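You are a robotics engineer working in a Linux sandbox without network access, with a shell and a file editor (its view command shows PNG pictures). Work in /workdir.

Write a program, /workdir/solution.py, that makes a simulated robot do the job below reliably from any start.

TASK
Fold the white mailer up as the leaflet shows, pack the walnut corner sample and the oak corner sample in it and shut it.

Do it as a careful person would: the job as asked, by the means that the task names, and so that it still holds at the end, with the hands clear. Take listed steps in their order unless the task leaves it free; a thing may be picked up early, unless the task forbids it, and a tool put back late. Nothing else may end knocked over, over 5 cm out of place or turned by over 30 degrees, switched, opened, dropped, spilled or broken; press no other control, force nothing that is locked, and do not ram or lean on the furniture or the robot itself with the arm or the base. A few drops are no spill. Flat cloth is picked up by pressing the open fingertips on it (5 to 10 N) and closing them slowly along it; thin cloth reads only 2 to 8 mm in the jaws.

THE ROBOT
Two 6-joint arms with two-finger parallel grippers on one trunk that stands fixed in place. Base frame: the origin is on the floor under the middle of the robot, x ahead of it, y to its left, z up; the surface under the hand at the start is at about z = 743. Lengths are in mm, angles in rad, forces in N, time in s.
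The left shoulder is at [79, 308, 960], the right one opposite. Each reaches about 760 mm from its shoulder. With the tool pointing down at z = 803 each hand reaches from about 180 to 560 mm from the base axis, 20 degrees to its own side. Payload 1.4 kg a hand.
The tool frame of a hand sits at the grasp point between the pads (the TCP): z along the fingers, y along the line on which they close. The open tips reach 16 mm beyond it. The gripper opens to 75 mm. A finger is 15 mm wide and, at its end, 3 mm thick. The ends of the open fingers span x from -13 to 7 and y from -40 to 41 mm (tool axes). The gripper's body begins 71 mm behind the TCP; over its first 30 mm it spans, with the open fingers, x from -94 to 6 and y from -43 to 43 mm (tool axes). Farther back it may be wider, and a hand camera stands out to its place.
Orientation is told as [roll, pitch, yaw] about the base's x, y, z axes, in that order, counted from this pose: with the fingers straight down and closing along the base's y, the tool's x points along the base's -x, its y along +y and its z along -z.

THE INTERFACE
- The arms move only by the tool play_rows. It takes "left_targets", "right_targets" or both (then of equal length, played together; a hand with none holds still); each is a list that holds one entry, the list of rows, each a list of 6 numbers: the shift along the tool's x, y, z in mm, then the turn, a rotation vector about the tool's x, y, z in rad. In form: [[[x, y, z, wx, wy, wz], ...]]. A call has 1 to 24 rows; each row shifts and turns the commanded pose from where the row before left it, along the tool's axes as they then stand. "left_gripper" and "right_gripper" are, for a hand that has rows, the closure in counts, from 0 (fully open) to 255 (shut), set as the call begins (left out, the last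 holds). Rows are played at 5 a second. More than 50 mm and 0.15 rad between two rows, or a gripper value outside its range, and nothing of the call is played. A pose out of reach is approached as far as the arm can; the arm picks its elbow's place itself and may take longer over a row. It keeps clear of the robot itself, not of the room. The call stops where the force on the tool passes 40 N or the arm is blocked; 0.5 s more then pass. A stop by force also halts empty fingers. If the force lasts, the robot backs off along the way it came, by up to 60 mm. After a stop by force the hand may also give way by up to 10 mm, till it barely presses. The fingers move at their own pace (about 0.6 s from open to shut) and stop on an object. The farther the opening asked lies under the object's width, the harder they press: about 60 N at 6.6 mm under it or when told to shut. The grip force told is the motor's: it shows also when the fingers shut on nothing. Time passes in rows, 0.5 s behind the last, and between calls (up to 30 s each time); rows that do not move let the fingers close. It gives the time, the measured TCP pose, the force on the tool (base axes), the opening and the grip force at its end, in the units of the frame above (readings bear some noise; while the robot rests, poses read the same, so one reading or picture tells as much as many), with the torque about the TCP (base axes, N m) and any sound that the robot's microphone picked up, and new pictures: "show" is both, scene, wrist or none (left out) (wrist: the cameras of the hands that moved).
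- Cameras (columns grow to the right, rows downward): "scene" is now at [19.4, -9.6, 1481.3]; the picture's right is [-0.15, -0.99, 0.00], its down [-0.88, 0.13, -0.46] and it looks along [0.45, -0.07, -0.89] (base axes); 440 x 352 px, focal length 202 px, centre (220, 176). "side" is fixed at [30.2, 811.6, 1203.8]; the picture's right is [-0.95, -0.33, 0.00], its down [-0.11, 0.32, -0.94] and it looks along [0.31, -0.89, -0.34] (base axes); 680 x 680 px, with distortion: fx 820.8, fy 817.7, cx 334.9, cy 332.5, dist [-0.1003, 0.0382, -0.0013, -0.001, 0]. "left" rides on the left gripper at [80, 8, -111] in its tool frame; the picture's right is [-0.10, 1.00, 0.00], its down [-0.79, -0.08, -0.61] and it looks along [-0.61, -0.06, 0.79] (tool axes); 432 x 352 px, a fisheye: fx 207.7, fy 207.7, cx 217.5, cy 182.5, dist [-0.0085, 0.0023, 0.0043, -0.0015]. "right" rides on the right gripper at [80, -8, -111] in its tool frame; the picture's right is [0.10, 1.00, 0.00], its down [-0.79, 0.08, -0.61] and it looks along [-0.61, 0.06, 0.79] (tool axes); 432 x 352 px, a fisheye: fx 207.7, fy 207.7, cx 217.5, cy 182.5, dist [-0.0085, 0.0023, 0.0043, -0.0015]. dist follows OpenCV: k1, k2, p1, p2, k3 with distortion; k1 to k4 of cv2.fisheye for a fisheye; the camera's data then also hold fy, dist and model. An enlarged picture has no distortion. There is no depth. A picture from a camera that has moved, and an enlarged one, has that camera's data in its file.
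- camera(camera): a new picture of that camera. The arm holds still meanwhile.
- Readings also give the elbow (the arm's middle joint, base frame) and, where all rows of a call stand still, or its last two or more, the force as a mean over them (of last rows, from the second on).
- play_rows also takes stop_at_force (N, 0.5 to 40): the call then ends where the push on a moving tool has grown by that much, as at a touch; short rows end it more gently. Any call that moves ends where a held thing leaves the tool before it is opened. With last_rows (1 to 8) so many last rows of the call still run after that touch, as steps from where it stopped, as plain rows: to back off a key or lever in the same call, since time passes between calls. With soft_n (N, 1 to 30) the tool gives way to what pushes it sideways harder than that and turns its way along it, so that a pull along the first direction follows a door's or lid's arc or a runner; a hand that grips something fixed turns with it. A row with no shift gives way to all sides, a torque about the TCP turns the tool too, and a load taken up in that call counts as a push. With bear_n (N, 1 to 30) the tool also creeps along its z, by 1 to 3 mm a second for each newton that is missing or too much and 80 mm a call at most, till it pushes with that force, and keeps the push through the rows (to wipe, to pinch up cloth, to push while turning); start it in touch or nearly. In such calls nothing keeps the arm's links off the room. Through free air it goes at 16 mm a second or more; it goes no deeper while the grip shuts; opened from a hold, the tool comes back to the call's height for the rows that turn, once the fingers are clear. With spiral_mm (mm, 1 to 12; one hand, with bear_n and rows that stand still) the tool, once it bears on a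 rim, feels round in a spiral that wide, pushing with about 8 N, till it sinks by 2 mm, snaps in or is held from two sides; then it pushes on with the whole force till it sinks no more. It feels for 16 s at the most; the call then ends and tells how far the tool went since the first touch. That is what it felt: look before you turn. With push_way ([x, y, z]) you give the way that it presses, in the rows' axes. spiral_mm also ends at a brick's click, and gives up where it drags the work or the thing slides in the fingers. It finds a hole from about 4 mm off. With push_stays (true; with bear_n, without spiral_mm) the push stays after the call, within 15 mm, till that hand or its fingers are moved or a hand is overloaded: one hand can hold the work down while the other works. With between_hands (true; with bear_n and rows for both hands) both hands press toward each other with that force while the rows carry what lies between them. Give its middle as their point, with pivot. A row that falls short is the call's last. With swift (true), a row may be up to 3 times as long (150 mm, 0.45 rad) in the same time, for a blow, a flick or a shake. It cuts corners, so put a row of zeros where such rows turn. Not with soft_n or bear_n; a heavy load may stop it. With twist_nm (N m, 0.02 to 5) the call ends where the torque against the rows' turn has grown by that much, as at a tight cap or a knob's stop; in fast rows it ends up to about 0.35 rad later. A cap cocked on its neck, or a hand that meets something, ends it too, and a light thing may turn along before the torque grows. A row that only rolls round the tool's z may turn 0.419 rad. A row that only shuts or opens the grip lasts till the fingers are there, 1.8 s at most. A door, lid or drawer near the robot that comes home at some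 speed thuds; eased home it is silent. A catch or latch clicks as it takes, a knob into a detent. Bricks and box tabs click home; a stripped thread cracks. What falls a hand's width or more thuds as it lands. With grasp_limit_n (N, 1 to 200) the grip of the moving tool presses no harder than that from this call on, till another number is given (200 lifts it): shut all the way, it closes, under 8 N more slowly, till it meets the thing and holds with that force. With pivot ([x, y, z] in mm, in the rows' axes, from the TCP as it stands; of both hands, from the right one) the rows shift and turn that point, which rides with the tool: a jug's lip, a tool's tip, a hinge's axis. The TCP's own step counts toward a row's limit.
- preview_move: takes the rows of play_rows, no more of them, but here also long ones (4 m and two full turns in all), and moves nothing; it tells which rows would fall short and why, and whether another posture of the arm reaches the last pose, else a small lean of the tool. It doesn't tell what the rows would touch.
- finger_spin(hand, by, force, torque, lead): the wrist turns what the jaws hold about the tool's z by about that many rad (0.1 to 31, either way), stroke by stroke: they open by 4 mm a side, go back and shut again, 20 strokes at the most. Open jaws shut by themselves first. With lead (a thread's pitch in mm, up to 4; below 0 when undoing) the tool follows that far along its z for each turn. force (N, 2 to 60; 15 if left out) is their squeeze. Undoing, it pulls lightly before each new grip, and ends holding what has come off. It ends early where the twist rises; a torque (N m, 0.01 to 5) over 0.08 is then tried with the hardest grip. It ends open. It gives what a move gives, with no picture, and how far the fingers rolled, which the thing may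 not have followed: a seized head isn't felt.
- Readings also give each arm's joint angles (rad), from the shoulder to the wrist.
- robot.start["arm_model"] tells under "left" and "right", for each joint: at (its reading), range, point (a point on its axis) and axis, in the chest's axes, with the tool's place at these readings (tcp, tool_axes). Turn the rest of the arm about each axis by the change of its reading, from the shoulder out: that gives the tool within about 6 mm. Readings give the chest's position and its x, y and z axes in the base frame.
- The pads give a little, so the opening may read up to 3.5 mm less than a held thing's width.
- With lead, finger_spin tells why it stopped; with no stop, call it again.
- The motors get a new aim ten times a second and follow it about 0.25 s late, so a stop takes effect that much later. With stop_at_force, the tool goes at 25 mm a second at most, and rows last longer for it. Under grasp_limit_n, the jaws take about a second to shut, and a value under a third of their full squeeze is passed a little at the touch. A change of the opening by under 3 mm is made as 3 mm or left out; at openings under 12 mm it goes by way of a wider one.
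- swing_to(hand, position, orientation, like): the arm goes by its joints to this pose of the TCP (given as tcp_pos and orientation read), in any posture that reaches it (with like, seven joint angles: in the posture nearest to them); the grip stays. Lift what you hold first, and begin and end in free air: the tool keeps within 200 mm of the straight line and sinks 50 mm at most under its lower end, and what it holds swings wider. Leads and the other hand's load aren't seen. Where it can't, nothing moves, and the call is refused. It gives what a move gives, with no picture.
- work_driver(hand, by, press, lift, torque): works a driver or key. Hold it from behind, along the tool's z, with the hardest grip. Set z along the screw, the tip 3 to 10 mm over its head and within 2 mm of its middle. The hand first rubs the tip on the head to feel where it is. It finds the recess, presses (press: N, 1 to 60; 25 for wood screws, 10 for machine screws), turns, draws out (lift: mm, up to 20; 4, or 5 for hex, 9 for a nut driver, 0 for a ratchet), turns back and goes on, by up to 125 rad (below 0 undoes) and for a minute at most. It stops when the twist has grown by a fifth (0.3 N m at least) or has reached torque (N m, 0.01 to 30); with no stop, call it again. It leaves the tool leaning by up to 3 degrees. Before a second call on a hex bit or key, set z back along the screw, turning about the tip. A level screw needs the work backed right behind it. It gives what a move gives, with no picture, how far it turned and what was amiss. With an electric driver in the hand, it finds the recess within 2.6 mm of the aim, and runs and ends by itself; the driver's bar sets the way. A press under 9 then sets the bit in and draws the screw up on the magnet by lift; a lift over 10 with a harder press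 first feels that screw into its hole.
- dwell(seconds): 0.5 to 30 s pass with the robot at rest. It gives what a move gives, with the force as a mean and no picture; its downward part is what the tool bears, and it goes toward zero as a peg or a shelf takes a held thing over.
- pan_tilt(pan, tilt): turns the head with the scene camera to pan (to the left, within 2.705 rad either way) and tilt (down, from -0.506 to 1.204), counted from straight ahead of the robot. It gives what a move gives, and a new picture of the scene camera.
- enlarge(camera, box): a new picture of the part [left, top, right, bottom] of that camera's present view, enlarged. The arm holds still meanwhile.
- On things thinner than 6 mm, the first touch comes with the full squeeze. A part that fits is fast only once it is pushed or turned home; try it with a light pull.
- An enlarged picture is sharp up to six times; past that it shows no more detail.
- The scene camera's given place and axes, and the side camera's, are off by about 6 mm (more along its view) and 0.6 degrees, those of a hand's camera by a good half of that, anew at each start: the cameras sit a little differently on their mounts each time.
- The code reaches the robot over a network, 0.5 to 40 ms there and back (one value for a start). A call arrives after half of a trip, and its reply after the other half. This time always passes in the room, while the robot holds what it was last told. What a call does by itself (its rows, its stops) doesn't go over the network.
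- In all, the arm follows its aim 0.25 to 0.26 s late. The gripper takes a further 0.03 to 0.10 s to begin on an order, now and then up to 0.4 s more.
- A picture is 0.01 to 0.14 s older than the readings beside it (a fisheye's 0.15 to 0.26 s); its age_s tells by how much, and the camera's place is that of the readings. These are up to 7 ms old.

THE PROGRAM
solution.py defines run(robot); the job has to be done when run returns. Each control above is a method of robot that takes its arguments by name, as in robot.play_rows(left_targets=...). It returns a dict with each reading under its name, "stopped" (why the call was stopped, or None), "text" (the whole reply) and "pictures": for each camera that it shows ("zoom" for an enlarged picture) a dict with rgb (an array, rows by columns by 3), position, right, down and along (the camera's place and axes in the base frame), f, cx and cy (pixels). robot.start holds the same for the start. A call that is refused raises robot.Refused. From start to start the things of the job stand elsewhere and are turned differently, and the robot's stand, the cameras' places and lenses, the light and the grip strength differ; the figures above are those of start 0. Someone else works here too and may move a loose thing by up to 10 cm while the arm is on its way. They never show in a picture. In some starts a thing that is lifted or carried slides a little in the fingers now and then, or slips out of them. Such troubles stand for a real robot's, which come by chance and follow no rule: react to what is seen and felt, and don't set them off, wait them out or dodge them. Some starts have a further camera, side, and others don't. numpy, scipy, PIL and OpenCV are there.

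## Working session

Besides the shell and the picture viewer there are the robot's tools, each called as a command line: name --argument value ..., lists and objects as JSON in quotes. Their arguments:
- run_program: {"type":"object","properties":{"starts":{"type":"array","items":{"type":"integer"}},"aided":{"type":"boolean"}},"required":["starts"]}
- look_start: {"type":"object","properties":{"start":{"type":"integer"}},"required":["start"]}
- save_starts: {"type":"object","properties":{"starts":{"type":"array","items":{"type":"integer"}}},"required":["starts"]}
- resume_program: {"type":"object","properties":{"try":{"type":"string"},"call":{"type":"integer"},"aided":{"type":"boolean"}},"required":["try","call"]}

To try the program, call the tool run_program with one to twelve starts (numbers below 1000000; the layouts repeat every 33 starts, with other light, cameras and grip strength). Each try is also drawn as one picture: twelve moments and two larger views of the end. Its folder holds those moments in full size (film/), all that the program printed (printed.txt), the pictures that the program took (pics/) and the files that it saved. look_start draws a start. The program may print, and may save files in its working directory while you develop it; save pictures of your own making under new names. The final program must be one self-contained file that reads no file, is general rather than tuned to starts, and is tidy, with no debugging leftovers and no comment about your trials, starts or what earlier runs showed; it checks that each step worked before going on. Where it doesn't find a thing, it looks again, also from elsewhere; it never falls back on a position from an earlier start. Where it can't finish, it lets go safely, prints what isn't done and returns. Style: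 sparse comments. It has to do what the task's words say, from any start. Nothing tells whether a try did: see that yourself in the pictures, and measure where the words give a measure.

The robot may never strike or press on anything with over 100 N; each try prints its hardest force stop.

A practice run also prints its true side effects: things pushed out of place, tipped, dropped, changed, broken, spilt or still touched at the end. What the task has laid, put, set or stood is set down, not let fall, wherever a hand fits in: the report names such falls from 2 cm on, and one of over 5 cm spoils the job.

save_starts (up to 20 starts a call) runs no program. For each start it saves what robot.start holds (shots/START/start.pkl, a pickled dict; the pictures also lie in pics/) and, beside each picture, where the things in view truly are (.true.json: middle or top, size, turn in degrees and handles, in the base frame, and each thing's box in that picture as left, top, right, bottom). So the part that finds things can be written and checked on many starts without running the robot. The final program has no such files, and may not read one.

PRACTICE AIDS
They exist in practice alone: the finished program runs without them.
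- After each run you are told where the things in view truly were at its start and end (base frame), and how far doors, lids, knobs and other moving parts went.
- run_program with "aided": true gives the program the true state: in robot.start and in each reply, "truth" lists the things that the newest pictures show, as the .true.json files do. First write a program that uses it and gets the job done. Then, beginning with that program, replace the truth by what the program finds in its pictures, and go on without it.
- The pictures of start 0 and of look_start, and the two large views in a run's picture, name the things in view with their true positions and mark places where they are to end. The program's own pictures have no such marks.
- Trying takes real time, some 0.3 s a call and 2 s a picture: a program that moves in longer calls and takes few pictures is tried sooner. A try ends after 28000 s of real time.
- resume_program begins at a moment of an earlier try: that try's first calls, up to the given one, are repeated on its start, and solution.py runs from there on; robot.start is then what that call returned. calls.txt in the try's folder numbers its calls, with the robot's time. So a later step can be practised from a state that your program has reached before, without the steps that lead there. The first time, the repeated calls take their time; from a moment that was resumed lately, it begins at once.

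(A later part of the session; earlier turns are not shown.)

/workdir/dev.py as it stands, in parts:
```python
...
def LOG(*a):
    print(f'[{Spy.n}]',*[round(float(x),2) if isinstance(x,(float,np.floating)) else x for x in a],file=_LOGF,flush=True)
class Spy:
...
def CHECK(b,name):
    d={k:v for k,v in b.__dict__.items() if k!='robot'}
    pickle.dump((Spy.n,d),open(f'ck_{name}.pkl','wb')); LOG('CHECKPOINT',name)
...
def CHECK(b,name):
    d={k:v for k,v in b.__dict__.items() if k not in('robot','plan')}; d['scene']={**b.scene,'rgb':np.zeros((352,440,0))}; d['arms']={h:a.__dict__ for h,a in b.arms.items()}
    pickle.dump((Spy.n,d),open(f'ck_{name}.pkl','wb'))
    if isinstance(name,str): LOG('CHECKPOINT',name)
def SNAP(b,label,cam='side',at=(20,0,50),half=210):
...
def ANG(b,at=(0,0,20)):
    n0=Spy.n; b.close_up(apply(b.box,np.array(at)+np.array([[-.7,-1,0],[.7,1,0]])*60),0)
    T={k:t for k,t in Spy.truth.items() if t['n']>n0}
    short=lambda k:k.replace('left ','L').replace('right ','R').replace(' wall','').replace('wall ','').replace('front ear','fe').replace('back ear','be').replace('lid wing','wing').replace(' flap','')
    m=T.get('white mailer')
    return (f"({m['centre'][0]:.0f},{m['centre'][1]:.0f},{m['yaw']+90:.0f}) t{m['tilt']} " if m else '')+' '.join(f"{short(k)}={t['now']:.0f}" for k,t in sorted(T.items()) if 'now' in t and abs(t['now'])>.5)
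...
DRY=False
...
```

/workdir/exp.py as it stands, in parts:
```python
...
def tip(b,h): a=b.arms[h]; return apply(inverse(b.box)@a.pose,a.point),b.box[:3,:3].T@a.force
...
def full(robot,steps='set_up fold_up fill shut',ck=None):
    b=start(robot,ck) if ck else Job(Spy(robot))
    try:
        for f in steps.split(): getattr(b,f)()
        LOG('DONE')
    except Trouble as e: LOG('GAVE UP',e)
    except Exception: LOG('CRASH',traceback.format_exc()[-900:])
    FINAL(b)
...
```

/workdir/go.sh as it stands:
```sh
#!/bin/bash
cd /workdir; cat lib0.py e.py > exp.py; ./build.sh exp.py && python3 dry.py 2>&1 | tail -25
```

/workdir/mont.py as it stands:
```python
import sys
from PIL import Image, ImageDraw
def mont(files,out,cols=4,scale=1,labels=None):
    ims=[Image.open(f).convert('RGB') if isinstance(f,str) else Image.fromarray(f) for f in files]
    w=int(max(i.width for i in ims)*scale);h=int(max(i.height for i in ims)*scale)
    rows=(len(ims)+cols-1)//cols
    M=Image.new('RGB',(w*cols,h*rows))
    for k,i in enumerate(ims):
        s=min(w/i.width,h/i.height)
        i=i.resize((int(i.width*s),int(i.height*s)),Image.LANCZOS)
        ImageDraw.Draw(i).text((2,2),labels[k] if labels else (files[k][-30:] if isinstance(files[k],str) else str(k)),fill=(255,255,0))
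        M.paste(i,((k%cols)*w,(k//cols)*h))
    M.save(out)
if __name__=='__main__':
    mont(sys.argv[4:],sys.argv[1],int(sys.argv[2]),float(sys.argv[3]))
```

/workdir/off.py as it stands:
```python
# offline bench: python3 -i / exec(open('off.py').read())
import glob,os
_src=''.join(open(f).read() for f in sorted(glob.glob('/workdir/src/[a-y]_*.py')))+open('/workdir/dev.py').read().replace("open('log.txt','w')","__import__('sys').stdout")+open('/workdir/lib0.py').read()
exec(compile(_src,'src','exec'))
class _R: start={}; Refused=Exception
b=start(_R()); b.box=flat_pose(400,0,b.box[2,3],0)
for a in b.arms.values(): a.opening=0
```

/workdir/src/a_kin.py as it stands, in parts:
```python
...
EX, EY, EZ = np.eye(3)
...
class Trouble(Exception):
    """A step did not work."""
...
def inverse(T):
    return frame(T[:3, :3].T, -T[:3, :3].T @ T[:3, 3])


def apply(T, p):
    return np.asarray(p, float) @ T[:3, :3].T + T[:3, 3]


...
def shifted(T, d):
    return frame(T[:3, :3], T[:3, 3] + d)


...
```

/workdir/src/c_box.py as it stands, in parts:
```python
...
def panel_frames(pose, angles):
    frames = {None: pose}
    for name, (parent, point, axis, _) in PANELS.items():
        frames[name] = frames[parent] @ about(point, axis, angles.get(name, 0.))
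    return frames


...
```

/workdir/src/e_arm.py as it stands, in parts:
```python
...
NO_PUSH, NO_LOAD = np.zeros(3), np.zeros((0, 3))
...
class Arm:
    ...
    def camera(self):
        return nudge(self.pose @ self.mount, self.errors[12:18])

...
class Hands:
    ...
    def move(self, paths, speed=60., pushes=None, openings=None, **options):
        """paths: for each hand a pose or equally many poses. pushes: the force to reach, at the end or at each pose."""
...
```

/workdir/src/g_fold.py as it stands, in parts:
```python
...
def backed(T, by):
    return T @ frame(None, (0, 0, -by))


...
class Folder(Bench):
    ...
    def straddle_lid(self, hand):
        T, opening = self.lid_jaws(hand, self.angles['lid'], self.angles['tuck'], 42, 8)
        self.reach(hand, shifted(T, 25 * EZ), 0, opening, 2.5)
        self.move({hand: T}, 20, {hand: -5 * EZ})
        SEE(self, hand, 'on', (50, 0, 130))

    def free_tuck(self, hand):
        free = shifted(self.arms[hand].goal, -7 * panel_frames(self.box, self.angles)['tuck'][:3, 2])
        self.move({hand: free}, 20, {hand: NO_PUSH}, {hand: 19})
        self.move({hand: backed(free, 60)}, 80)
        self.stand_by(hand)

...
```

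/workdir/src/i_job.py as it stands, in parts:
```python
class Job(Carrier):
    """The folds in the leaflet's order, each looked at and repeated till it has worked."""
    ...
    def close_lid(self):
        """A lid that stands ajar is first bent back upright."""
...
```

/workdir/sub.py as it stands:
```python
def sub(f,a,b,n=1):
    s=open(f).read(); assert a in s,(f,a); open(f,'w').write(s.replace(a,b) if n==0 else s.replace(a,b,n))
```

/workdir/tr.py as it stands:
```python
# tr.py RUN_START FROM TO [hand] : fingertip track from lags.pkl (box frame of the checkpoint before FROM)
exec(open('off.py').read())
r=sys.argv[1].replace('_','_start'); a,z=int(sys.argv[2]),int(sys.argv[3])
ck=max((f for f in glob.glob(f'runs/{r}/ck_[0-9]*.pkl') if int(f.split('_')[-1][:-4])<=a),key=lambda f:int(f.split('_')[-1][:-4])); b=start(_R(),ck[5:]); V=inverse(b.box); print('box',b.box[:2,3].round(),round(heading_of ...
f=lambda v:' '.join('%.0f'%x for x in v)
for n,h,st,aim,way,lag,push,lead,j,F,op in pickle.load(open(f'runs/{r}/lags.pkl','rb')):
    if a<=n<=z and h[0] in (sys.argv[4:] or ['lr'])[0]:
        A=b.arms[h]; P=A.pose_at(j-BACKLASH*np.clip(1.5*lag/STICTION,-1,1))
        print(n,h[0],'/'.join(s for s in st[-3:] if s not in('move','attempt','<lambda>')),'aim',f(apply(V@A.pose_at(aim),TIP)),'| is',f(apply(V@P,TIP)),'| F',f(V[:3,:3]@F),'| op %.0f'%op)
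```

```bash
cd /workdir && grep -h TEXT runs/146_start6[234]/log.txt | cut -c1-150 | head; grep -h FINAL runs/1[34][468]_*/log.txt | grep -o " lid=[0-9.]*" | sort | uniq -c | tr '\n' ' '; awk '/def pinch\(/{f=1} /def pinch_tuck/{f=0} f' src/g_fold.py | awk '/def (pinch|tuck_pose)\(/{g=1;print;next} /def /{g=0} g'; sed -n 22,40p src/c_box.py; python3 tr.py 151_114 709 721 2>&1 | tail -12
```

```text
[432] TEXT heard: click, click
[508] TEXT heard: click, click
[534] TEXT the left forearm leant on something, up to 5 N
[535] TEXT the left forearm leant on something, up to 10 N
[563] TEXT the right forearm leant on something, up to 5 N
[564] TEXT the right forearm leant on something, up to 7 N
[565] TEXT the right forearm leant on something, up to 5 N
[422] TEXT heard: click, click
[453] TEXT the right forearm leant on something, up to 6 N
[454] TEXT the right forearm leant on something, up to 4 N
      5  lid=       1  lid=89.6       1  lid=90.9       1  lid=91.2       2  lid=91.4      22  lid=91.5     def pinch(self, hand, T, opening, force):
        self.reach(hand, backed(T, 60), 0, opening)
        self.move({hand: T}, 60)
        self.settle(hand, within=3)
        self.grip(hand, 0, force)

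    def tuck_pose(self, hand, lid, tuck):
        return self.pinch_pose(hand, 'tuck', (290, 73 * SIDE[hand]), 79, {'lid': lid, 'tuck': tuck}, -1)

    for name, s in SIDE.items():
        def add(key, parent, y, outline):
            points = [(a, s * b) for a, b in outline]
            panels[f'{name} {key}'] = (parent, (0, s * y), s * EX, points[::s])
        ear = [(70, EAR_Y), (70, 164.3), (73.7, 168), (112, 168), (125, 142.7), (127.3, EAR_Y)]
        add('front ear', 'front', EAR_Y, [(-x, y) for x, y in ear[::-1]])
        add('back ear', 'back', EAR_Y, ear)
        add('outer', 'base', WALL_Y, [(-68, WALL_Y), (-68, TOP_Y), (68, TOP_Y), (68, WALL_Y)])
        add('top', f'{name} outer', TOP_Y, [(-63.6, TOP_Y), (-63.6, INNER_Y), (63.6, INNER_Y), (63.6, TOP_Y)])
        add('inner', f'{name} top', INNER_Y,
            [(-63.5, INNER_Y), (-61, END_Y), (-48, END_Y), (-46, 242.7), (-24, 242.7), (-22, END_Y),
             (22, END_Y), (24, 242.7), (46, 242.7), (48, END_Y), (61, END_Y), (63.5, INNER_Y)])
        add('wing', 'lid', WING_Y, [(132, WING_Y), (133.3, 106), (138, 115.2), (146, 124.7), (160, 136),
                                    (186, 151.3), (233, 151.3), (252, WING_Y)])
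    return {k: (parent, vec(*point, 0), axis, np.array([(x, y, 0.) for x, y in outline]))
            for k, (parent, point, axis, outline) in panels.items()}


PANELS = cutting_pattern()
box [407.   8.] 3
710 r reach/travel aim 28 -17 207 | is 25 -19 208 | F -6 -2 -1 | op 0
711 r reach/travel/open aim 28 -17 207 | is 27 -17 208 | F -9 -2 -2 | op 53
712 r straddle_lid/reach/settle aim 28 -17 207 | is 27 -17 208 | F -8 -2 -0 | op 53
713 r tuck_in/straddle_lid aim 28 -17 182 | is 16 -18 177 | F 1 -2 9 | op 53
715 l tuck_in/free_tuck aim 8 74 188 | is 11 73 188 | F 5 -1 -3 | op 19
716 l tuck_in/free_tuck aim -3 133 189 | is 0 134 183 | F 5 -1 -5 | op 19
717 l stand_by/travel aim -30 230 130 | is -32 229 121 | F -6 1 -3 | op 19
718 r lower_lid/swing_lid aim 31 -17 170 | is 15 -12 172 | F 6 3 5 | op 34
720 r lower_lid/swing_lid aim 33 -17 171 | is 19 -16 155 | F -6 1 4 | op 32
```

```bash
cd /workdir && cat > e_lid2.py <<'E'
def run(robot):
    global SEE
    if DRY: return full(robot,'fold_up shut','006_start22/ck_cal.pkl')
    def SEE(b,h,label,at=(0,0,30)):
        LOG(label,tip(b,h)[0],'to',apply(inverse(b.box)@b.arms[h].goal,b.arms[h].point),'op',b.arms[h].opening,' '.join(x for x in ANG(b,(0,0,70)).split() if '=' not in x or x.split('=')[0] in ('lid','tuck','back')))
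        CHECK(b,Spy.n)
    def free_tuck(b,hand):
        SNAP(b,'0 held',hand,half=60)
        free = shifted(b.arms[hand].goal, -7 * panel_frames(b.box, b.angles)['tuck'][:3, 2])
        b.move({hand: free}, 20, {hand: NO_PUSH}, {hand: 19})
        for d in (0,12,24,40,60):
            if d: b.move({hand: backed(free, d)}, 80)
            SEE(b,hand,d); SNAP(b,f'{d}',hand,half=60)
        raise Trouble('end')
    Job.free_tuck=free_tuck
    def f(b): b.close_lid()
    Job.f=f
    full(robot,'f',CK)
CK='148_start114/ck_682.pkl'
E
cp e_lid2.py e.py; ./go.sh | tail -1; awk '/def pinch_pose/{g=1;print;next} /def /{g=0} g' src/g_fold.py; sed -n 250,400p src/e_arm.py | awk '/def (move|send|settle|grip|open|miss)\(/{g=1;print;next} /^    def /{g=0} g'
```

```text
dry ok
    def pinch_pose(self, hand, panel, point, lean, angles, flip=1):
        """The jaws on both faces of a flap of the raised lid, coming from the side."""
        s, self.arms[hand].point = SIDE[hand], TIP
        R = turn(EY * np.pi / 2) @ tool_axes(-90 * s * flip, lean, 90 * s)
        return panel_frames(self.box, {**self.angles, **angles})[panel] @ frame(R, vec(*point, 0) - R @ TIP)

    def send(self, poses, openings=None, **options):
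        for hand, mm in (openings or {}).items():
            options[hand + '_gripper'] = int(np.clip(round(255 * (1 - mm / 75)), 0, 255))
        while True:
            fine = self.within_row_limits(poses)
            for hand, path in fine.items():
                steps = [inverse(A) @ B for A, B in zip(path, path[1:25])]
                options[hand + '_targets'] = [[np.r_[D[:3, 3], turn_vector(D[:3, :3])].tolist() for D in steps]]
            reply = self.robot.play_rows(**options)
            stop, done = reply['stopped'] or '', len(steps)
            wanted = {hand: [arm.command] for hand, arm in self.arms.items()}
            for hand, arm in self.arms.items():
                arm.command = arm.pose_in(reply) if stop else fine[hand][done] if hand in fine else arm.command
            self.take(reply)
            self.astray = set() if stop else self.astray | set(fine) if shortfall(reply) else self.astray
            # Card that only brushes both fingers counts as held, and its leaving ends the call.
            if 'left the tool' in stop and not len(self.load):
                done = min(done, max(1, int(re.search(r'row (\d+)', stop + ' row 1').group(1)) - 1))
                left = {hand: path[done:done + 1] + path[done:] for hand, path in fine.items()}
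                poses = {hand: left.get(hand) or wanted[hand] * max(map(len, left.values())) for hand in SIDE}
            elif stop or shortfall(reply) > 1.5:
                for arm in self.arms.values():
                    arm.aim, arm.lead, arm.push = arm.joints.copy(), np.zeros(6), NO_PUSH
                raise Trouble('a move was cut short')
            else:
                poses = {hand: path[done + 1:] for hand, path in fine.items()}
                if not any(poses.values()):
                    return reply

    def move(self, paths, speed=60., pushes=None, openings=None, **options):
        """paths: for each hand a pose or equally many poses. pushes: the force to reach, at the end or at each pose."""
        pushes = pushes or {}
        paths = {h: [self.arms[h].goal] + (list(p) if np.ndim(p) == 3 else [p]) for h, p in paths.items()}
        count = max([2] + [len(p) for p in paths.values()])
        for hand in {**(openings or {}), **pushes}:
            paths.setdefault(hand, [self.arms[hand].goal] * count)
        marks = []
        for k in range(count - 1):
            length = max(span(p[k], p[k + 1]) for p in paths.values())
            n = max(int(np.ceil(length / (speed / 5) - 0.01)), 3 if pushes and count == 2 else 1)
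            marks += [(k, (i + 1) / n) for i in range(n)]
        poses = {}
        for hand, p in paths.items():
            arm = self.arms[hand]
            path = (self.reachable(hand, blend(p[k], p[k + 1], t, TIP), False) for k, t in marks)
            push = np.asarray(pushes.get(hand, arm.push), float)
            push = np.r_[[arm.push], push] if push.ndim == 2 else np.linspace(arm.push, push, count)
            poses[hand] = [arm.step_to(T, (1 - t) * push[k] + t * push[k + 1]) for T, (k, t) in zip(path, marks)]
        return self.send(poses, openings, **options)

    def settle(self, *hands, within=1.5, tries=4):
        """In free air: brings the fingertips to their aim."""
        self.send({h: [self.arms[h].command] for h in hands})
        for _ in range(tries):
            for h in hands:
                self.arms[h].learn_friction()
            hands = [h for h in hands if self.miss(h) > within]
            if not hands:
                break
            self.send({h: [self.arms[h].trim()] * 2 for h in hands})

    def miss(self, hand):
        arm = self.arms[hand]
        return np.linalg.norm(apply(arm.pose, TIP) - apply(arm.goal, TIP))

    def grip(self, hand, opening, force):
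        return self.send({hand: [self.arms[hand].command] * 2}, {hand: opening}, grasp_limit_n=force)

    def open(self, hand, opening):
        """With rows that stir a little: in rows that only open the jaws, the robot may lean the tool."""
        T = self.arms[hand].command
        self.send({hand: [shifted(T, 0.3 * EZ), T] * 2}, {hand: opening})
```

resume_program --try "148_start114" --call 682 --aided true

```text
start 114: the program ran to its end; ended at 1190 s after 49 calls; force stops 0; side effects: sample mailer lid is still touched; sample mailer flap is still touched; picture: runs/152_start114/film.png
truly, at the start (base frame, mm): white mailer middle [369.0, 23.0, 752.0], turned -88.0 degrees; walnut corner sample middle [553.0, 374.0, 760.0], turned -133.0 degrees; white mailer inside top [373.0, 23.0, 753.0], turned -88.0 degrees; oak corner sample middle [460.0, -357.0, 760.0], turned 8.0 degrees; white mailer left front ear middle [267.0, 154.0, 752.0], turned to -0.0 degrees (shut 90.0, open 0.0); white mailer left outer wall middle [363.0, 163.0, 752.0], turned to 0.0 degrees (shut 90.0, open 0.0); white mailer left wall top middle [362.0, 198.0, 752.0], turned to -0.0 degrees (shut 90.0, open 0.0); white mailer left inner wall middle [360.0, 232.0, 752.0], turned to -0.0 degrees (shut 90.0, open 0.0); white mailer front wall middle [271.0, 19.0, 752.0], turned to 0.0 degrees (shut 90.0, open 0.0); white mailer left back ear middle [460.0, 162.0, 752.0], turned to 0.0 degrees (shut 90.0, open 0.0); white mailer right front ear middle [278.0, -116.0, 752.0], turned to -0.0 degrees (shut 90.0, open 0.0); white mailer right wall top middle [376.0, -152.0, 752.0], turned to -0.0 degrees (shut 90.0, open 0.0); white mailer right outer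 wall middle [375.0, -117.0, 752.0], turned to 0.0 degrees (shut 90.0, open 0.0); white mailer right inner wall middle [377.0, -186.0, 752.0], turned to -0.0 degrees (shut 90.0, open 0.0); white mailer back wall middle [467.0, 27.0, 752.0], turned to 0.0 degrees (shut 90.0, open 0.0); white mailer right back ear middle [471.0, -108.0, 752.0], turned to 0.0 degrees (shut 90.0, open 0.0)
truly, at the end (base frame, mm): white mailer middle [419.0, 34.0, 752.0], turned -83.0 degrees; walnut corner sample middle [418.0, 58.0, 763.0], turned -175.0 degrees; white mailer inside top [423.0, 34.0, 753.0], turned -83.0 degrees; oak corner sample middle [421.0, 13.0, 763.0], turned 6.0 degrees; white mailer tuck flap middle [421.0, 34.0, 930.0], turned to 92.5 degrees (shut 90.0, open 0.0); white mailer left lid wing middle [430.0, 137.0, 872.0], turned to 80.8 degrees (shut 90.0, open 0.0); white mailer right lid wing middle [454.0, -60.0, 872.0], turned to 89.7 degrees (shut 90.0, open 0.0); white mailer lid middle [465.0, 40.0, 877.0], turned to 15.3 degrees (shut 90.0, open 0.0); white mailer left wall top middle [406.0, 138.0, 815.0], turned to 92.2 degrees (shut 90.0, open 0.0); white mailer right wall top middle [432.0, -71.0, 815.0], turned to 92.3 degrees (shut 90.0, open 0.0); white mailer left outer wall middle [406.0, 142.0, 784.0], turned to 89.6 degrees (shut 90.0, open 0.0); white mailer left inner wall middle [407.0, 135.0, 784.0], turned to 87.2 degrees (shut 90.0, open 0.0); white mailer left front ear middle [370.0, 134.0, 782.0], turned to 89.6 degrees (shut 90.0, open 0.0); white mailer right inner wall middle [431.0, -67.0, 784.0], turned to 87.1 degrees (shut 90.0, open 0.0); white mailer right outer wall middle [432.0, -74.0, 784.0], turned to 89.6 degrees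 (shut 90.0, open 0.0); white mailer back wall middle [484.0, 42.0, 784.0], turned to 91.2 degrees (shut 90.0, open 0.0)
truly, parts that move: white mailer left front ear turns from 90 (shut) to 0 (open) degrees: -0 at the start, -0 to 89.6 on the way, 89.6 at the end; white mailer left outer wall turns from 90 (shut) to 0 (open) degrees: 0 at the start, 0 to 89.6 on the way, 89.6 at the end; white mailer left wall top turns from 90 (shut) to 0 (open) degrees: -0 at the start, -0 to 92.2 on the way, 92.2 at the end; white mailer left inner wall turns from 90 (shut) to 0 (open) degrees: -0 at the start, -0 to 87.2 on the way, 87.2 at the end; white mailer front wall turns from 90 (shut) to 0 (open) degrees: 0 at the start, 0 to 89.5 on the way, 89.5 at the end; white mailer left back ear turns from 90 (shut) to 0 (open) degrees: 0 at the start, 0 to 0 on the way, 0 at the end; white mailer right front ear turns from 90 (shut) to 0 (open) degrees: -0 at the start, -0 to 90 on the way, 89.6 at the end; white mailer right wall top turns from 90 (shut) to 0 (open) degrees: -0 at the start, -0 to 92.3 on the way, 92.3 at the end
```

```bash
cd /workdir && D=$(ls -d runs/* | tail -1); grep -v SNAP $D/log.txt | cut -c1-200; python3 mont.py /tmp/m.png 3 0.9 $D/snap_*.jpg
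```

```text
[690] look (0,0,-0) q88
[701] twist [ 42.   71.3 181.9] to [ 34.6  73.  181.6] op 2.8 (413,11,4) t0 lid=6 tuck=101
[704] twist [ 27.4  71.8 179.7] to [ 23.   73.  181.8] op 2.9 (414,11,3) t0 lid=10 tuck=97
[707] look (8,-1,-4) q84 lid=12
[708] alone [ 14.2  73.5 179.7] to [ 10.2  74.5 181.8] op 2.9 (415,11,3) t0 lid=10 tuck=97
[714] on [ 16.4 -21.2 173.3] to [ 27.4 -20.  177.5] op 53.1 (415,11,3) t0 back=91 lid=11 tuck=97
[718] 0 [ 11.1  73.1 187.7] to [  8.   74.5 188.4] op 18.7 (415,11,3) t0 back=91 lid=11 tuck=97
[721] 12 [  8.2  78.4 186.8] to [  5.9  86.3 188.6] op 18.8 (416,12,4) t1 back=91 lid=12 tuck=96
[724] 24 [  2.7  90.1 185.6] to [  3.7  98.1 188.7] op 18.8 (418,24,6) t0 back=91 lid=14 tuck=93
[727] 40 [  4.1 113.6 184.5] to [  0.9 113.8 188.9] op 18.9 (419,34,7) t0 back=91 lid=15 tuck=92
[730] 60 [ -0.4 132.8 181.3] to [ -2.6 133.5 189.2] op 18.9 (419,34,7) t0 back=91 lid=15 tuck=92
[731] GAVE UP end
[731] FINAL right lid wing=89.7@120 left lid wing=80.8@120 lid=15.3@125 back wall=91.2@32 tuck flap=92.5@178 wal@11 oak@11
```

View /tmp/m.png

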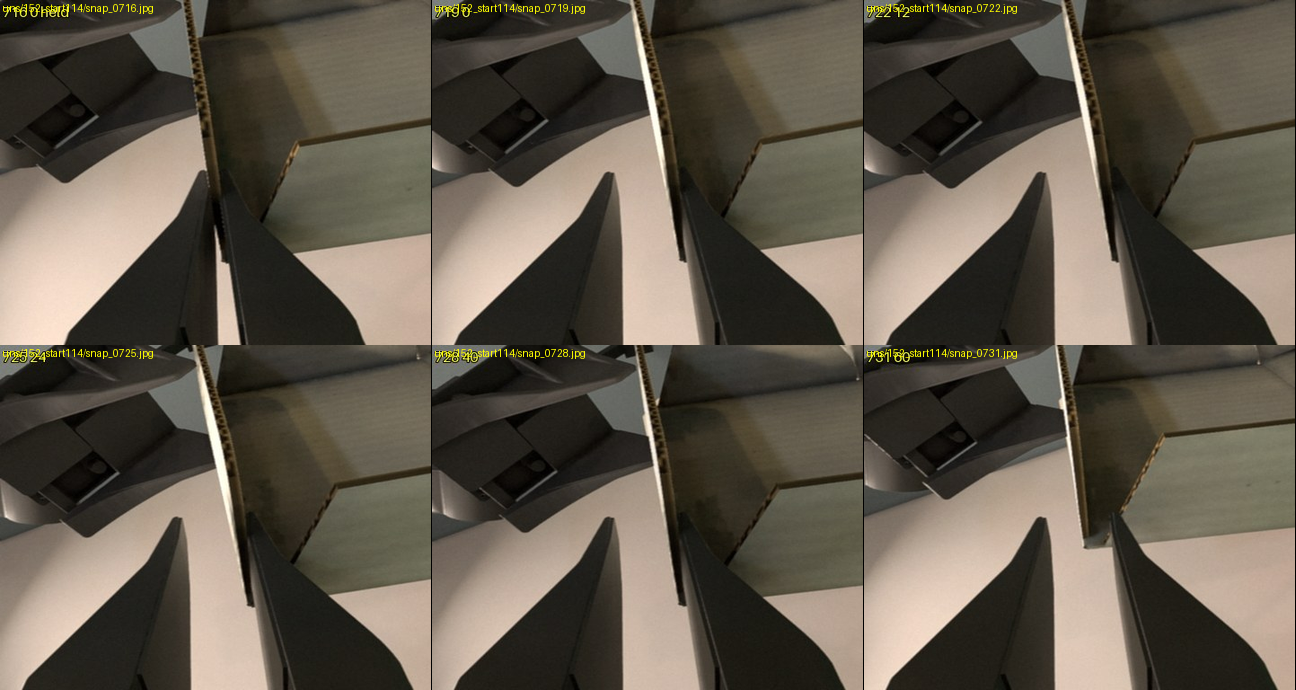

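```bash
cd /workdir && for d in runs/1[34][468]_*; do echo -n "$(basename $d | sed s/start//) "; awk '/STAGE shut the lid/{f++} f==1 && /\] look/{printf "%s ", $3} f==1 && /\] lid /&&!g{g=1; printf "lag%s ", $4} END{print ""}' $d/log.txt; done | grep lag
```

```text
134_0 (0,1,-0) (3,-0,-1) lag-6.98 (4,1,-2) (-2,-0,-0) 
134_1 (0,-0,0) (3,1,2) lag-4.06 (3,-2,-0) (-3,-1,-0) 
134_19 (0,-0,0) (5,1,3) lag-7.93 (2,-3,-0) (-3,0,-0) 
134_2 (0,0,-0) (2,-1,-1) lag-4.61 (1,2,-0) (-1,-1,-0) 
134_21 (0,-0,0) (4,1,2) lag-5.28 (3,-0,-0) (-1,-2,0) 
134_23 (0,0,-0) (6,-2,-3) lag-5.77 (2,3,0) (-4,-0,-1) 
134_3 (0,0,-0) (2,-1,-1) lag-4.39 (3,1,1) (-2,-0,-0) 
138_10 (0,0,-0) (5,-1,-2) lag-5.35 (1,3,0) (-2,-0,-0) 
138_27 (0,0,-0) (3,-1,-1) lag-5.74 (5,1,-0) (0,2,0) 
138_4 (-0,-0,0) (8,0,4) lag-4.22 (1,-7,-1) (-2,0,-0) 
138_5 (0,0,-0) (6,-3,-3) lag-6.08 (1,4,1) (-2,1,-0) 
138_7 (0,0,-0) (9,-0,-4) lag-4.38 (1,3,-0) (-1,-0,1) 
138_8 (0,0,-0) (3,-1,-2) lag-6.3 (3,0,-1) (-3,-1,-0) 
146_45 (0,0,-0) (7,0,-3) lag-5.86 (0,3,0) (-1,0,-0) 
146_46 (-1,-1,1) (4,-0,-2) lag-4.75 (1,2,-0) (-3,-0,-0) 
146_50 (0,0,-0) (2,-0,-1) lag-4.24 (5,-1,-1) (-4,0,-0) 
146_53 (0,0,-0) (4,-1,-2) lag-6.01 (0,-0,-0) (-2,-1,-0) 
146_55 (0,0,-0) (4,-1,-2) lag-4.88 (-1,0,-0) (-4,-0,-0) 
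146_57 (0,0,-0) (4,-1,-2) lag-8.03 (2,4,-0) (-2,1,-0) 
146_59 (0,0,-0) (4,0,-2) lag-5.14 (1,-1,-1) (-2,0,-0) 
146_61 (0,0,-0) (4,-1,-2) lag-3.97 (0,2,0) (-2,1,-1) 
146_62 (0,1,-0) (7,-3,-4) lag-9.0 (0,6,1) (0,0,-0) (-1,3,-0) 
146_63 (0,0,-0) (6,-2,-3) lag-3.0 (5,3,1) (-2,-1,-0) 
146_64 (0,0,-0) (4,-0,-2) lag-6.35 (4,2,-0) (-2,-0,-0) 
146_65 (0,0,-0) (6,-0,-3) lag-6.33 (-0,4,0) (-2,-2,-0) 
148_114 (0,0,-0) (6,-1,-3) lag-6.85 (13,12,2) (-13,-2,-1) 
148_122 (0,0,-0) (4,-1,-2) lag-5.55 (1,-0,-1) (-1,2,0) 
```

```bash
cd /workdir && python3 - <<'E'
from sub import sub
sub('src/g_fold.py','''        free = shifted(self.arms[hand].goal, -7 * panel_frames(self.box, self.angles)['tuck'][:3, 2])
        self.move({hand: free}, 20, {hand: NO_PUSH}, {hand: 19})
        self.move({hand: backed(free, 60)}, 80)
''','''        """The lower finger leaves toward the flap's edge, where the gap between flap and wing is wider."""
        ahead, _, down = panel_frames(self.box, self.angles)['tuck'][:3, :3].T
        free = shifted(self.arms[hand].goal, -5 * down)
        self.move({hand: free}, 20, {hand: NO_PUSH}, {hand: 19})
        self.move({hand: [shifted(backed(free, by), 10 * ahead) for by in (14, 60)]}, 80)
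''')
E
cp e_lid.py e.py; ./go.sh | tail -1
```

```text
dry ok
```

resume_program --try "148_start114" --call 682 --aided true

```text
start 114: the program ran to its end; ended at 1235 s after 72 calls; force stops 0; side effects: none; picture: runs/153_start114/film.png
truly, at the start (base frame, mm): white mailer middle [369.0, 23.0, 752.0], turned -88.0 degrees; walnut corner sample middle [553.0, 374.0, 760.0], turned -133.0 degrees; white mailer inside top [373.0, 23.0, 753.0], turned -88.0 degrees; oak corner sample middle [460.0, -357.0, 760.0], turned 8.0 degrees; white mailer left front ear middle [267.0, 154.0, 752.0], turned to -0.0 degrees (shut 90.0, open 0.0); white mailer left outer wall middle [363.0, 163.0, 752.0], turned to 0.0 degrees (shut 90.0, open 0.0); white mailer left wall top middle [362.0, 198.0, 752.0], turned to -0.0 degrees (shut 90.0, open 0.0); white mailer left inner wall middle [360.0, 232.0, 752.0], turned to -0.0 degrees (shut 90.0, open 0.0); white mailer front wall middle [271.0, 19.0, 752.0], turned to 0.0 degrees (shut 90.0, open 0.0); white mailer left back ear middle [460.0, 162.0, 752.0], turned to 0.0 degrees (shut 90.0, open 0.0); white mailer right front ear middle [278.0, -116.0, 752.0], turned to -0.0 degrees (shut 90.0, open 0.0); white mailer right wall top middle [376.0, -152.0, 752.0], turned to -0.0 degrees (shut 90.0, open 0.0); white mailer right outer wall middle [375.0, -117.0, 752.0], turned to 0.0 degrees (shut 90.0, open 0.0); white mailer right inner wall middle [377.0, -186.0, 752.0], turned to -0.0 degrees (shut 90.0, open 0.0); white mailer back wall middle [467.0, 27.0, 752.0], turned to 0.0 degrees (shut 90.0, open 0.0); white mailer right back ear middle [471.0, -108.0, 752.0], turned to 0.0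 degrees (shut 90.0, open 0.0)
truly, at the end (base frame, mm): white mailer middle [426.0, 33.0, 752.0], turned -84.0 degrees; walnut corner sample middle [425.0, 57.0, 763.0], turned -175.0 degrees; oak corner sample middle [429.0, 11.0, 763.0], turned 7.0 degrees; white mailer left wall top middle [414.0, 137.0, 815.0], turned to 92.2 degrees (shut 90.0, open 0.0); white mailer left outer wall middle [414.0, 140.0, 784.0], turned to 89.6 degrees (shut 90.0, open 0.0); white mailer left lid wing middle [414.0, 129.0, 791.0], turned to 89.1 degrees (shut 90.0, open 0.0); white mailer lid middle [427.0, 33.0, 814.0], turned to 89.8 degrees (shut 90.0, open 0.0); white mailer back wall middle [491.0, 40.0, 784.0], turned to 90.6 degrees (shut 90.0, open 0.0); white mailer tuck flap middle [362.0, 26.0, 786.0], turned to 89.8 degrees (shut 90.0, open 0.0); white mailer front wall middle [359.0, 25.0, 783.0], turned to 89.2 degrees (shut 90.0, open 0.0); white mailer right wall top middle [437.0, -72.0, 815.0], turned to 92.3 degrees (shut 90.0, open 0.0); white mailer right lid wing middle [436.0, -64.0, 791.0], turned to 89.6 degrees (shut 90.0, open 0.0); white mailer right inner wall middle [437.0, -68.0, 784.0], turned to 87.1 degrees (shut 90.0, open 0.0); white mailer right front ear middle [401.0, -76.0, 783.0], turned to 89.6 degrees (shut 90.0, open 0.0); white mailer right outer wall middle [438.0, -75.0, 784.0], turned to 89.6 degrees (shut 90.0, open 0.0); shirt mount middle [381.0, 673.0, 749.0], turned -87.0 degrees
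truly, parts that move: white mailer left front ear turns from 90 (shut) to 0 (open) degrees: -0 at the start, -0 to -0 on the way, -0 at the end; white mailer left outer wall turns from 90 (shut) to 0 (open) degrees: 0 at the start, 0 to 89.6 on the way, 89.6 at the end; white mailer left wall top turns from 90 (shut) to 0 (open) degrees: -0 at the start, -0 to 92.2 on the way, 92.2 at the end; white mailer left inner wall turns from 90 (shut) to 0 (open) degrees: -0 at the start, -0 to 87.2 on the way, 87.2 at the end; white mailer front wall turns from 90 (shut) to 0 (open) degrees: 0 at the start, 0 to 89.5 on the way, 89.2 at the end; white mailer left back ear turns from 90 (shut) to 0 (open) degrees: 0 at the start, 0 to 0 on the way, 0 at the end; white mailer right front ear turns from 90 (shut) to 0 (open) degrees: -0 at the start, -0 to 90 on the way, 89.6 at the end; white mailer right wall top turns from 90 (shut) to 0 (open) degrees: -0 at the start, -0 to 92.3 on the way, 92.3 at the end
```

```bash
cd /workdir && D=$(ls -d runs/* | tail -1); grep -v SNAP $D/log.txt | cut -c1-200
```

```text
[690] look (0,0,-0) q88
[701] twist [ 41.3  70.8 181.5] to [ 34.6  73.  181.6] op 2.8 (414,11,3) t0 lid=7 tuck=99
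[704] twist [ 27.3  71.3 180.4] to [ 23.   73.  181.8] op 2.9 (414,11,3) t0 lid=10 tuck=96
[707] look (8,-1,-4) q84 lid=12 Lwing=85 !tuck=96
[708] alone [ 14.4  73.1 180.4] to [ 10.5  74.5 181.8] op 2.9 (414,11,3) t0 lid=10 tuck=96
[714] on [ 15.  -21.1 172.8] to [ 26.8 -20.  177.3] op 53.2 (415,11,3) t0 back=91 lid=12 tuck=96
[718] lid 12.23 -8.08 1.0 depth 20.59 0
[719] 12 [ 13.2 -16.1 165.2] to [ 30.2 -20.  165.7] op 34.2 (422,29,7) t0 lid=24 tuck=97
[720] lid 10.98 -13.3 3.3 depth 38.26 2.5
[721] 11 [ 14.7 -19.6 147.6] to [ 32.4 -20.  166.6] op 34.4 (422,28,7) t0 back=91 lid=27 tuck=122
[722] look (9,17,3) q81 lid=29 Lwing=81 !tuck=122
[723] STOPPED stopped in row 3 (right hand): the held thing left the tool; the comma [-0.3, -0.1, 0.7] [-1.0, -0.5, 2.2]
[724] lid 24.18 -6.6 1.9 depth 34.31 0.62
[725] 24 [  3.9 -32.9 143.8] to [ 13.1 -20.  151.4] op 31.7 (422,28,7) t0 back=91 lid=28 tuck=133
[726] lid 36.12 -2.76 1.8 depth 34.28 0.62
[727] 36 [ -6.4 -32.3 133.5] to [ -3.5 -20.  137.6] op 31.8 (422,28,7) t0 back=91 lid=35 tuck=133
[728] lid 48.06 -0.72 3.2 depth 33.94 0.62
[729] 48 [-17.9 -32.2 120. ] to [-16.9 -20.  120.9] op 31.9 (422,28,7) t0 back=91 lid=45 tuck=133
[730] lid 60.0 -6.23 3.0 depth 37.85 0.62
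[731] 60 [-29.4 -29.4  91.3] to [-26.3 -20.  101.9] op 31.9 (424,30,7) t0 back=91 lid=64 tuck=134
[732] lid 70 -7.66 4.3 depth 37.37 0.62
[733] 70 [-34.1 -29.4  71.7] to [-31.7 -20.   85.1] op 32.1 (424,31,7) t0 back=91 lid=76 tuck=132
[735] 74 [-35.  -28.   80.7] to [-37.9 -20.   80.5] op 38.7 (426,33,6) t0 back=91 lid=70 tuck=119
[737] 77 [-41.7 -27.3  70.1] to [-42.7 -20.   77.8] op 41.9 (426,33,6) t0 back=91 lid=79 tuck=103
[739] 80 [-42.5 -26.8  69.8] to [-47.4 -20.   75.4] op 47.0 (426,33,6) t0 back=91 lid=80 tuck=98
[741] 84 [-47.6 -27.2  63.8] to [-51.6 -20.   72. ] op 52.1 (426,33,6) t0 back=91 lid=86 tuck=93
[743] 90 [-48.  -26.9  58.3] to [-52.5 -20.   64.1] op 52.0 (426,33,6) t0 back=91 lid=91 tuck=89
[745] home [-48.3 -26.9  57.7] to [-52.5 -20.   64.1] op 52.0 (426,33,6) t0 back=91 lid=91 tuck=89
[751] look (4,4,-0) q86 Lwing=70 Rwing=68 !Lwing=89
[754] look (-12,-2,-1) q92 lid=85 tuck=81 !Rwing=90 !Lwing=89 !tuck=90
[754] DONE
[754] FINAL right lid wing=89.6@39 left lid wing=89.1@39 lid=89.8@62 back wall=90.6@32 tuck flap=89.8@34 wal@11 oak@11
```

```bash
cd /workdir && python3 - <<'E'
from sub import sub
sub('src/g_fold.py','''        self.move({hand: T}, 20, {hand: -5 * EZ})
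        SEE(self, hand, 'on', (50, 0, 130))
''','''        self.move({hand: T}, 20, {hand: -4.5 * EZ})
        self.move({}, pushes={hand: -2.5 * EZ})
        SEE(self, hand, 'on', (50, 0, 130))
''')
sub('src/g_fold.py','''        self.move({hand: [shifted(backed(free, by), 10 * ahead) for by in (14, 60)]}, 80)
''','''        SEE(self, hand, 'open', (50, 0, 130))
        self.move({hand: [shifted(backed(free, by), 10 * ahead) for by in (14, 60)]}, 80)
        SEE(self, hand, 'out', (50, 0, 130))
''')
E
cp e_lid.py e.py; ./go.sh | tail -1
```

```text
dry ok
```

resume_program --try "148_start114" --call 682 --aided true

```text
start 114: the program ran to its end; ended at 1233 s after 73 calls; force stops 0; side effects: none; picture: runs/154_start114/film.png
truly, at the start (base frame, mm): white mailer middle [369.0, 23.0, 752.0], turned -88.0 degrees; walnut corner sample middle [553.0, 374.0, 760.0], turned -133.0 degrees; white mailer inside top [373.0, 23.0, 753.0], turned -88.0 degrees; oak corner sample middle [460.0, -357.0, 760.0], turned 8.0 degrees; white mailer left front ear middle [267.0, 154.0, 752.0], turned to -0.0 degrees (shut 90.0, open 0.0); white mailer left outer wall middle [363.0, 163.0, 752.0], turned to 0.0 degrees (shut 90.0, open 0.0); white mailer left wall top middle [362.0, 198.0, 752.0], turned to -0.0 degrees (shut 90.0, open 0.0); white mailer left inner wall middle [360.0, 232.0, 752.0], turned to -0.0 degrees (shut 90.0, open 0.0); white mailer front wall middle [271.0, 19.0, 752.0], turned to 0.0 degrees (shut 90.0, open 0.0); white mailer left back ear middle [460.0, 162.0, 752.0], turned to 0.0 degrees (shut 90.0, open 0.0); white mailer right front ear middle [278.0, -116.0, 752.0], turned to -0.0 degrees (shut 90.0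, open 0.0); white mailer right wall top middle [376.0, -152.0, 752.0], turned to -0.0 degrees (shut 90.0, open 0.0); white mailer right outer wall middle [375.0, -117.0, 752.0], turned to 0.0 degrees (shut 90.0, open 0.0); white mailer right inner wall middle [377.0, -186.0, 752.0], turned to -0.0 degrees (shut 90.0, open 0.0); white mailer back wall middle [467.0, 27.0, 752.0], turned to 0.0 degrees (shut 90.0, open 0.0); white mailer right back ear middle [471.0, -108.0, 752.0], turned to 0.0 degrees (shut 90.0, open 0.0)
truly, at the end (base frame, mm): white mailer middle [417.0, 8.0, 752.0], turned -86.0 degrees; walnut corner sample middle [417.0, 32.0, 763.0], turned -178.0 degrees; oak corner sample middle [418.0, -13.0, 763.0], turned 4.0 degrees; white mailer left wall top middle [411.0, 113.0, 815.0], turned to 92.2 degrees (shut 90.0, open 0.0); white mailer left outer wall middle [410.0, 116.0, 784.0], turned to 89.6 degrees (shut 90.0, open 0.0); white mailer left lid wing middle [411.0, 105.0, 789.0], turned to 89.1 degrees (shut 90.0, open 0.0); white mailer lid middle [418.0, 8.0, 813.0], turned to 91.5 degrees (shut 90.0, open 0.0); white mailer back wall middle [483.0, 12.0, 784.0], turned to 90.6 degrees (shut 90.0, open 0.0); white mailer tuck flap middle [354.0, 4.0, 782.0], turned to 88.1 degrees (shut 90.0, open 0.0); white mailer front wall middle [350.0, 4.0, 783.0], turned to 89.2 degrees (shut 90.0, open 0.0); white mailer right wall top middle [424.0, -97.0, 815.0], turned to 92.3 degrees (shut 90.0, open 0.0); white mailer right lid wing middle [424.0, -89.0, 789.0], turned to 89.7 degrees (shut 90.0, open 0.0); white mailer right inner wall middle [424.0, -93.0, 784.0], turned to 87.1 degrees (shut 90.0, open 0.0); packing work board middle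 [488.0, -72.0, 746.0], turned -88.0 degrees; white mailer right front ear middle [387.0, -99.0, 783.0], turned to 89.6 degrees (shut 90.0, open 0.0); white mailer right outer wall middle [424.0, -100.0, 784.0], turned to 89.6 degrees (shut 90.0, open 0.0)
truly, parts that move: white mailer left front ear turns from 90 (shut) to 0 (open) degrees: -0 at the start, -0 to -0 on the way, -0 at the end; white mailer left outer wall turns from 90 (shut) to 0 (open) degrees: 0 at the start, 0 to 89.6 on the way, 89.6 at the end; white mailer left wall top turns from 90 (shut) to 0 (open) degrees: -0 at the start, -0 to 92.2 on the way, 92.2 at the end; white mailer left inner wall turns from 90 (shut) to 0 (open) degrees: -0 at the start, -0 to 87.2 on the way, 87.2 at the end; white mailer front wall turns from 90 (shut) to 0 (open) degrees: 0 at the start, 0 to 89.5 on the way, 89.2 at the end; white mailer left back ear turns from 90 (shut) to 0 (open) degrees: 0 at the start, 0 to 0 on the way, 0 at the end; white mailer right front ear turns from 90 (shut) to 0 (open) degrees: -0 at the start, -0 to 90 on the way, 89.6 at the end; white mailer right wall top turns from 90 (shut) to 0 (open) degrees: -0 at the start, -0 to 92.3 on the way, 92.3 at the end
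```

```bash
cd /workdir && D=$(ls -d runs/* | tail -1); grep -v SNAP $D/log.txt | cut -c1-200
```

```text
[690] look (0,0,-0) q88
[701] twist [ 42.1  71.2 181.1] to [ 34.6  73.  181.6] op 2.8 (413,11,4) t0 lid=5 tuck=103
[704] twist [ 27.1  71.6 179.8] to [ 23.   73.  181.8] op 2.9 (414,11,3) t0 lid=9 tuck=98
[707] look (7,-1,-3) q85 lid=10
[708] alone [ 14.9  72.2 180.2] to [ 11.5  74.4 181.8] op 2.9 (414,11,3) t0 lid=9 tuck=98
[715] on [ 20.  -19.6 174.3] to [ 30.6 -20.  178.3] op 52.1 (414,11,3) t0 back=91 lid=9 tuck=99
[717] open [ 13.1  72.8 187.1] to [  9.9  74.4 186.5] op 18.7 (414,11,3) t0 back=91 lid=9 tuck=99
[719] out [ -6.7 133.9 177.8] to [ -9.8 133.5 184.1] op 19.0 (417,12,5) t0 back=91 lid=10 tuck=98
[721] lid 10.37 -4.58 0.5 depth 17.86 0
[722] 10 [ 22.6 -18.4 170.7] to [ 33.5 -20.  167.1] op 34.0 (417,12,5) t0 back=91 lid=15 tuck=108
[723] lid 9.12 -7.81 1.8 depth 34.03 2.5
[724] 9 [ 25.2 -19.7 155.3] to [ 35.8 -20.  167.9] op 34.1 (417,12,5) t0 back=91 lid=15 tuck=128
[725] lid 22.77 -4.85 2.4 depth 31.05 0.62
[726] 23 [  6.7 -23.5 148.5] to [ 12.6 -20.  156. ] op 34.3 (417,8,4) t1 back=91 lid=25 tuck=127
[727] lid 35.18 -0.62 3.6 depth 29.91 0.62
[728] 35 [ -5.8 -23.5 139.8] to [ -5.3 -20.  140.8] op 34.4 (416,8,4) t1 back=91 lid=33 tuck=126
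[729] lid 47.59 2.11 4.4 depth 31.69 0.62
[730] 48 [-16.7 -23.2 125.4] to [-19.2 -20.  122.4] op 34.5 (416,8,4) t0 back=91 lid=43 tuck=125
[731] lid 60.0 -6.26 3.9 depth 33.61 0.62
[732] 60 [-35.9 -23.6  92.1] to [-28.6 -20.  101.7] op 35.6 (417,8,4) t0 back=91 lid=65 tuck=118
[733] lid 70 -6.31 3.8 depth 33.75 0.62
[734] 70 [-39.6 -23.3  73.7] to [-33.9 -20.   84.5] op 36.5 (417,8,4) t0 back=91 lid=76 tuck=116
[736] 74 [-40.6 -23.9  78.9] to [-37.9 -20.   80.5] op 36.6 (417,8,4) t0 back=91 lid=73 tuck=112
[738] 77 [-46.2 -23.8  71.1] to [-42.7 -20.   77.8] op 41.7 (417,8,4) t0 back=91 lid=79 tuck=99
[740] 80 [-48.7 -25.   67.4] to [-47.4 -20.   75.4] op 47.9 (417,8,4) t0 back=91 lid=82 tuck=96
[742] 84 [-51.1 -25.8  64.6] to [-51.6 -20.   72. ] op 51.9 (417,8,4) t0 back=91 lid=86 tuck=94
[744] 90 [-51.5 -26.   58.3] to [-52.5 -20.   64.1] op 51.8 (417,8,4) t0 back=91 lid=91 tuck=89
[746] home [-52.6 -25.7  57.7] to [-52.5 -20.   64.1] op 51.9 (417,8,4) t0 back=91 lid=91 tuck=89
[752] look (3,-3,0) q86
[755] look (-13,-3,-1) q92 lid=85 tuck=79 !lid=92 !tuck=88
[755] DONE
[755] FINAL right lid wing=89.7@37 left lid wing=89.1@37 lid=91.5@61 back wall=90.6@32 tuck flap=88.1@30 wal@11 oak@11
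```

```bash
cd /workdir && for d in runs/1[34][468]_*; do grep "\] look" $d/log.txt | tail -1 | grep -o "q[0-9]*\| lid=[0-9]*" | tr '\n' ' '; echo -n "| "; done; echo; sed -n 743,749p runs/151_start114/calls.txt; wc -l runs/151_start114/calls.txt; cat > solution.py <<'E'
import numpy as np
from scipy.spatial.transform import Rotation
def run(robot):
    def lid():
        r=robot.camera(camera='scene'); print(r.get('time'),[(t['name'][13:],t['now']) for t in r['truth'] if t['name'][13:] in('lid','tuck flap')])
    lid()
    r=robot.dwell(seconds=20)
    R=Rotation.from_euler('xyz',r['right_orientation']).as_matrix()@np.diag([-1.,1,-1])
    robot.play_rows(right_targets=[[[*(R.T@[0,0,6.]),0,0,0]]*10],right_gripper=0); lid()
    for k in range(3): robot.dwell(seconds=30); lid()
E
```

```text
q95 | q95 | q92  lid=85 | q93  lid=85 | q95  lid=86 | q95 | q88 | q94 | | q92  lid=84 | q94 | q91  lid=85 | q92  lid=85 | q91  lid=83 | q56 | q88  lid=81 | q95 | | q94 | q93  lid=85 | q94  lid=87 | q93  lid=85 | q93  lid=85 | q95 | q94 | q94 | q88  lid=84 | q94 | q94 | q95  lid=86 | q93  lid=84 | q33  lid=36 | 
743 1212.3 s enlarge
744 1213.5 s play_rows
745 1213.5 s enlarge
746 1215.0 s play_rows
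747 1216.1 s play_rows
748 1217.2 s play_rows
749 1222.8 s play_rows
754 runs/151_start114/calls.txt
```

resume_program --try "151_start114" --call 745 --aided true

```text
start 114: the program ran to its end; ended at 1328 s after 10 calls; force stops 0; side effects: none; picture: runs/155_start114/film.png
truly, at the start (base frame, mm): white mailer middle [369.0, 23.0, 752.0], turned -88.0 degrees; walnut corner sample middle [553.0, 374.0, 760.0], turned -133.0 degrees; white mailer inside top [373.0, 23.0, 753.0], turned -88.0 degrees; oak corner sample middle [460.0, -357.0, 760.0], turned 8.0 degrees; white mailer left front ear middle [267.0, 154.0, 752.0], turned to -0.0 degrees (shut 90.0, open 0.0); white mailer left outer wall middle [363.0, 163.0, 752.0], turned to 0.0 degrees (shut 90.0, open 0.0); white mailer left wall top middle [362.0, 198.0, 752.0], turned to -0.0 degrees (shut 90.0, open 0.0); white mailer left inner wall middle [360.0, 232.0, 752.0], turned to -0.0 degrees (shut 90.0, open 0.0); white mailer front wall middle [271.0, 19.0, 752.0], turned to 0.0 degrees (shut 90.0, open 0.0); white mailer left back ear middle [460.0, 162.0, 752.0], turned to 0.0 degrees (shut 90.0, open 0.0); white mailer right front ear middle [278.0, -116.0, 752.0], turned to -0.0 degrees (shut 90.0, open 0.0); white mailer right wall top middle [376.0, -152.0, 752.0], turned to -0.0 degrees (shut 90.0, open 0.0); white mailer right outer wall middle [375.0, -117.0, 752.0], turned to 0.0 degrees (shut 90.0, open 0.0); white mailer right inner wall middle [377.0, -186.0, 752.0], turned to -0.0 degrees (shut 90.0, open 0.0); white mailer back wall middle [467.0, 27.0, 752.0], turned to 0.0 degrees (shut 90.0, open 0.0); white mailer right back ear middle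 [471.0, -108.0, 752.0], turned to 0.0 degrees (shut 90.0, open 0.0)
truly, at the end (base frame, mm): white mailer middle [417.0, 39.0, 752.0], turned -86.0 degrees; walnut corner sample middle [419.0, 63.0, 763.0], turned -178.0 degrees; oak corner sample middle [422.0, 16.0, 763.0], turned 4.0 degrees; white mailer front wall middle [351.0, 34.0, 783.0], turned to 89.3 degrees (shut 90.0, open 0.0); white mailer tuck flap middle [354.0, 34.0, 782.0], turned to 88.7 degrees (shut 90.0, open 0.0); white mailer right front ear middle [388.0, -69.0, 783.0], turned to 89.6 degrees (shut 90.0, open 0.0); white mailer right wall top middle [425.0, -66.0, 815.0], turned to 92.3 degrees (shut 90.0, open 0.0); white mailer lid middle [418.0, 39.0, 813.0], turned to 90.9 degrees (shut 90.0, open 0.0); white mailer right lid wing middle [424.0, -58.0, 789.0], turned to 89.7 degrees (shut 90.0, open 0.0); white mailer right inner wall middle [425.0, -62.0, 784.0], turned to 87.1 degrees (shut 90.0, open 0.0); white mailer right outer wall middle [425.0, -69.0, 784.0], turned to 89.6 degrees (shut 90.0, open 0.0); white mailer right back ear middle [461.0, -63.0, 782.0], turned to 89.6 degrees (shut 90.0, open 0.0); white mailer left wall top middle [410.0, 144.0, 815.0], turned to 92.2 degrees (shut 90.0, open 0.0); white mailer left outer wall middle [410.0, 147.0, 784.0], turned to 89.6 degrees (shut 90.0, open 0.0); white mailer left lid wing middle [410.0, 136.0, 789.0], turned to 89.1 degrees (shut 90.0, open 0.0); white mailer left inner wall middle [410.0, 140.0, 784.0], turned to 87.2 degrees (shut 90.0, open 0.0)
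truly, parts that move: white mailer left front ear turns from 90 (shut) to 0 (open) degrees: -0 at the start, -0 to -0 on the way, -0 at the end; white mailer left outer wall turns from 90 (shut) to 0 (open) degrees: 0 at the start, 0 to 89.6 on the way, 89.6 at the end; white mailer left wall top turns from 90 (shut) to 0 (open) degrees: -0 at the start, -0 to 92.2 on the way, 92.2 at the end; white mailer left inner wall turns from 90 (shut) to 0 (open) degrees: -0 at the start, -0 to 87.2 on the way, 87.2 at the end; white mailer front wall turns from 90 (shut) to 0 (open) degrees: 0 at the start, 0 to 89.5 on the way, 89.3 at the end; white mailer left back ear turns from 90 (shut) to 0 (open) degrees: 0 at the start, 0 to 0 on the way, 0 at the end; white mailer right front ear turns from 90 (shut) to 0 (open) degrees: -0 at the start, -0 to 90 on the way, 89.6 at the end; white mailer right wall top turns from 90 (shut) to 0 (open) degrees: -0 at the start, -0 to 92.3 on the way, 92.3 at the end
None [('tuck flap', 88.8), ('lid', 90.8)]
None [('tuck flap', 88.7), ('lid', 90.9)]
None [('tuck flap', 88.7), ('lid', 90.9)]
None [('tuck flap', 88.7), ('lid', 90.9)]
None [('tuck flap', 88.7), ('lid', 90.9)]
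```

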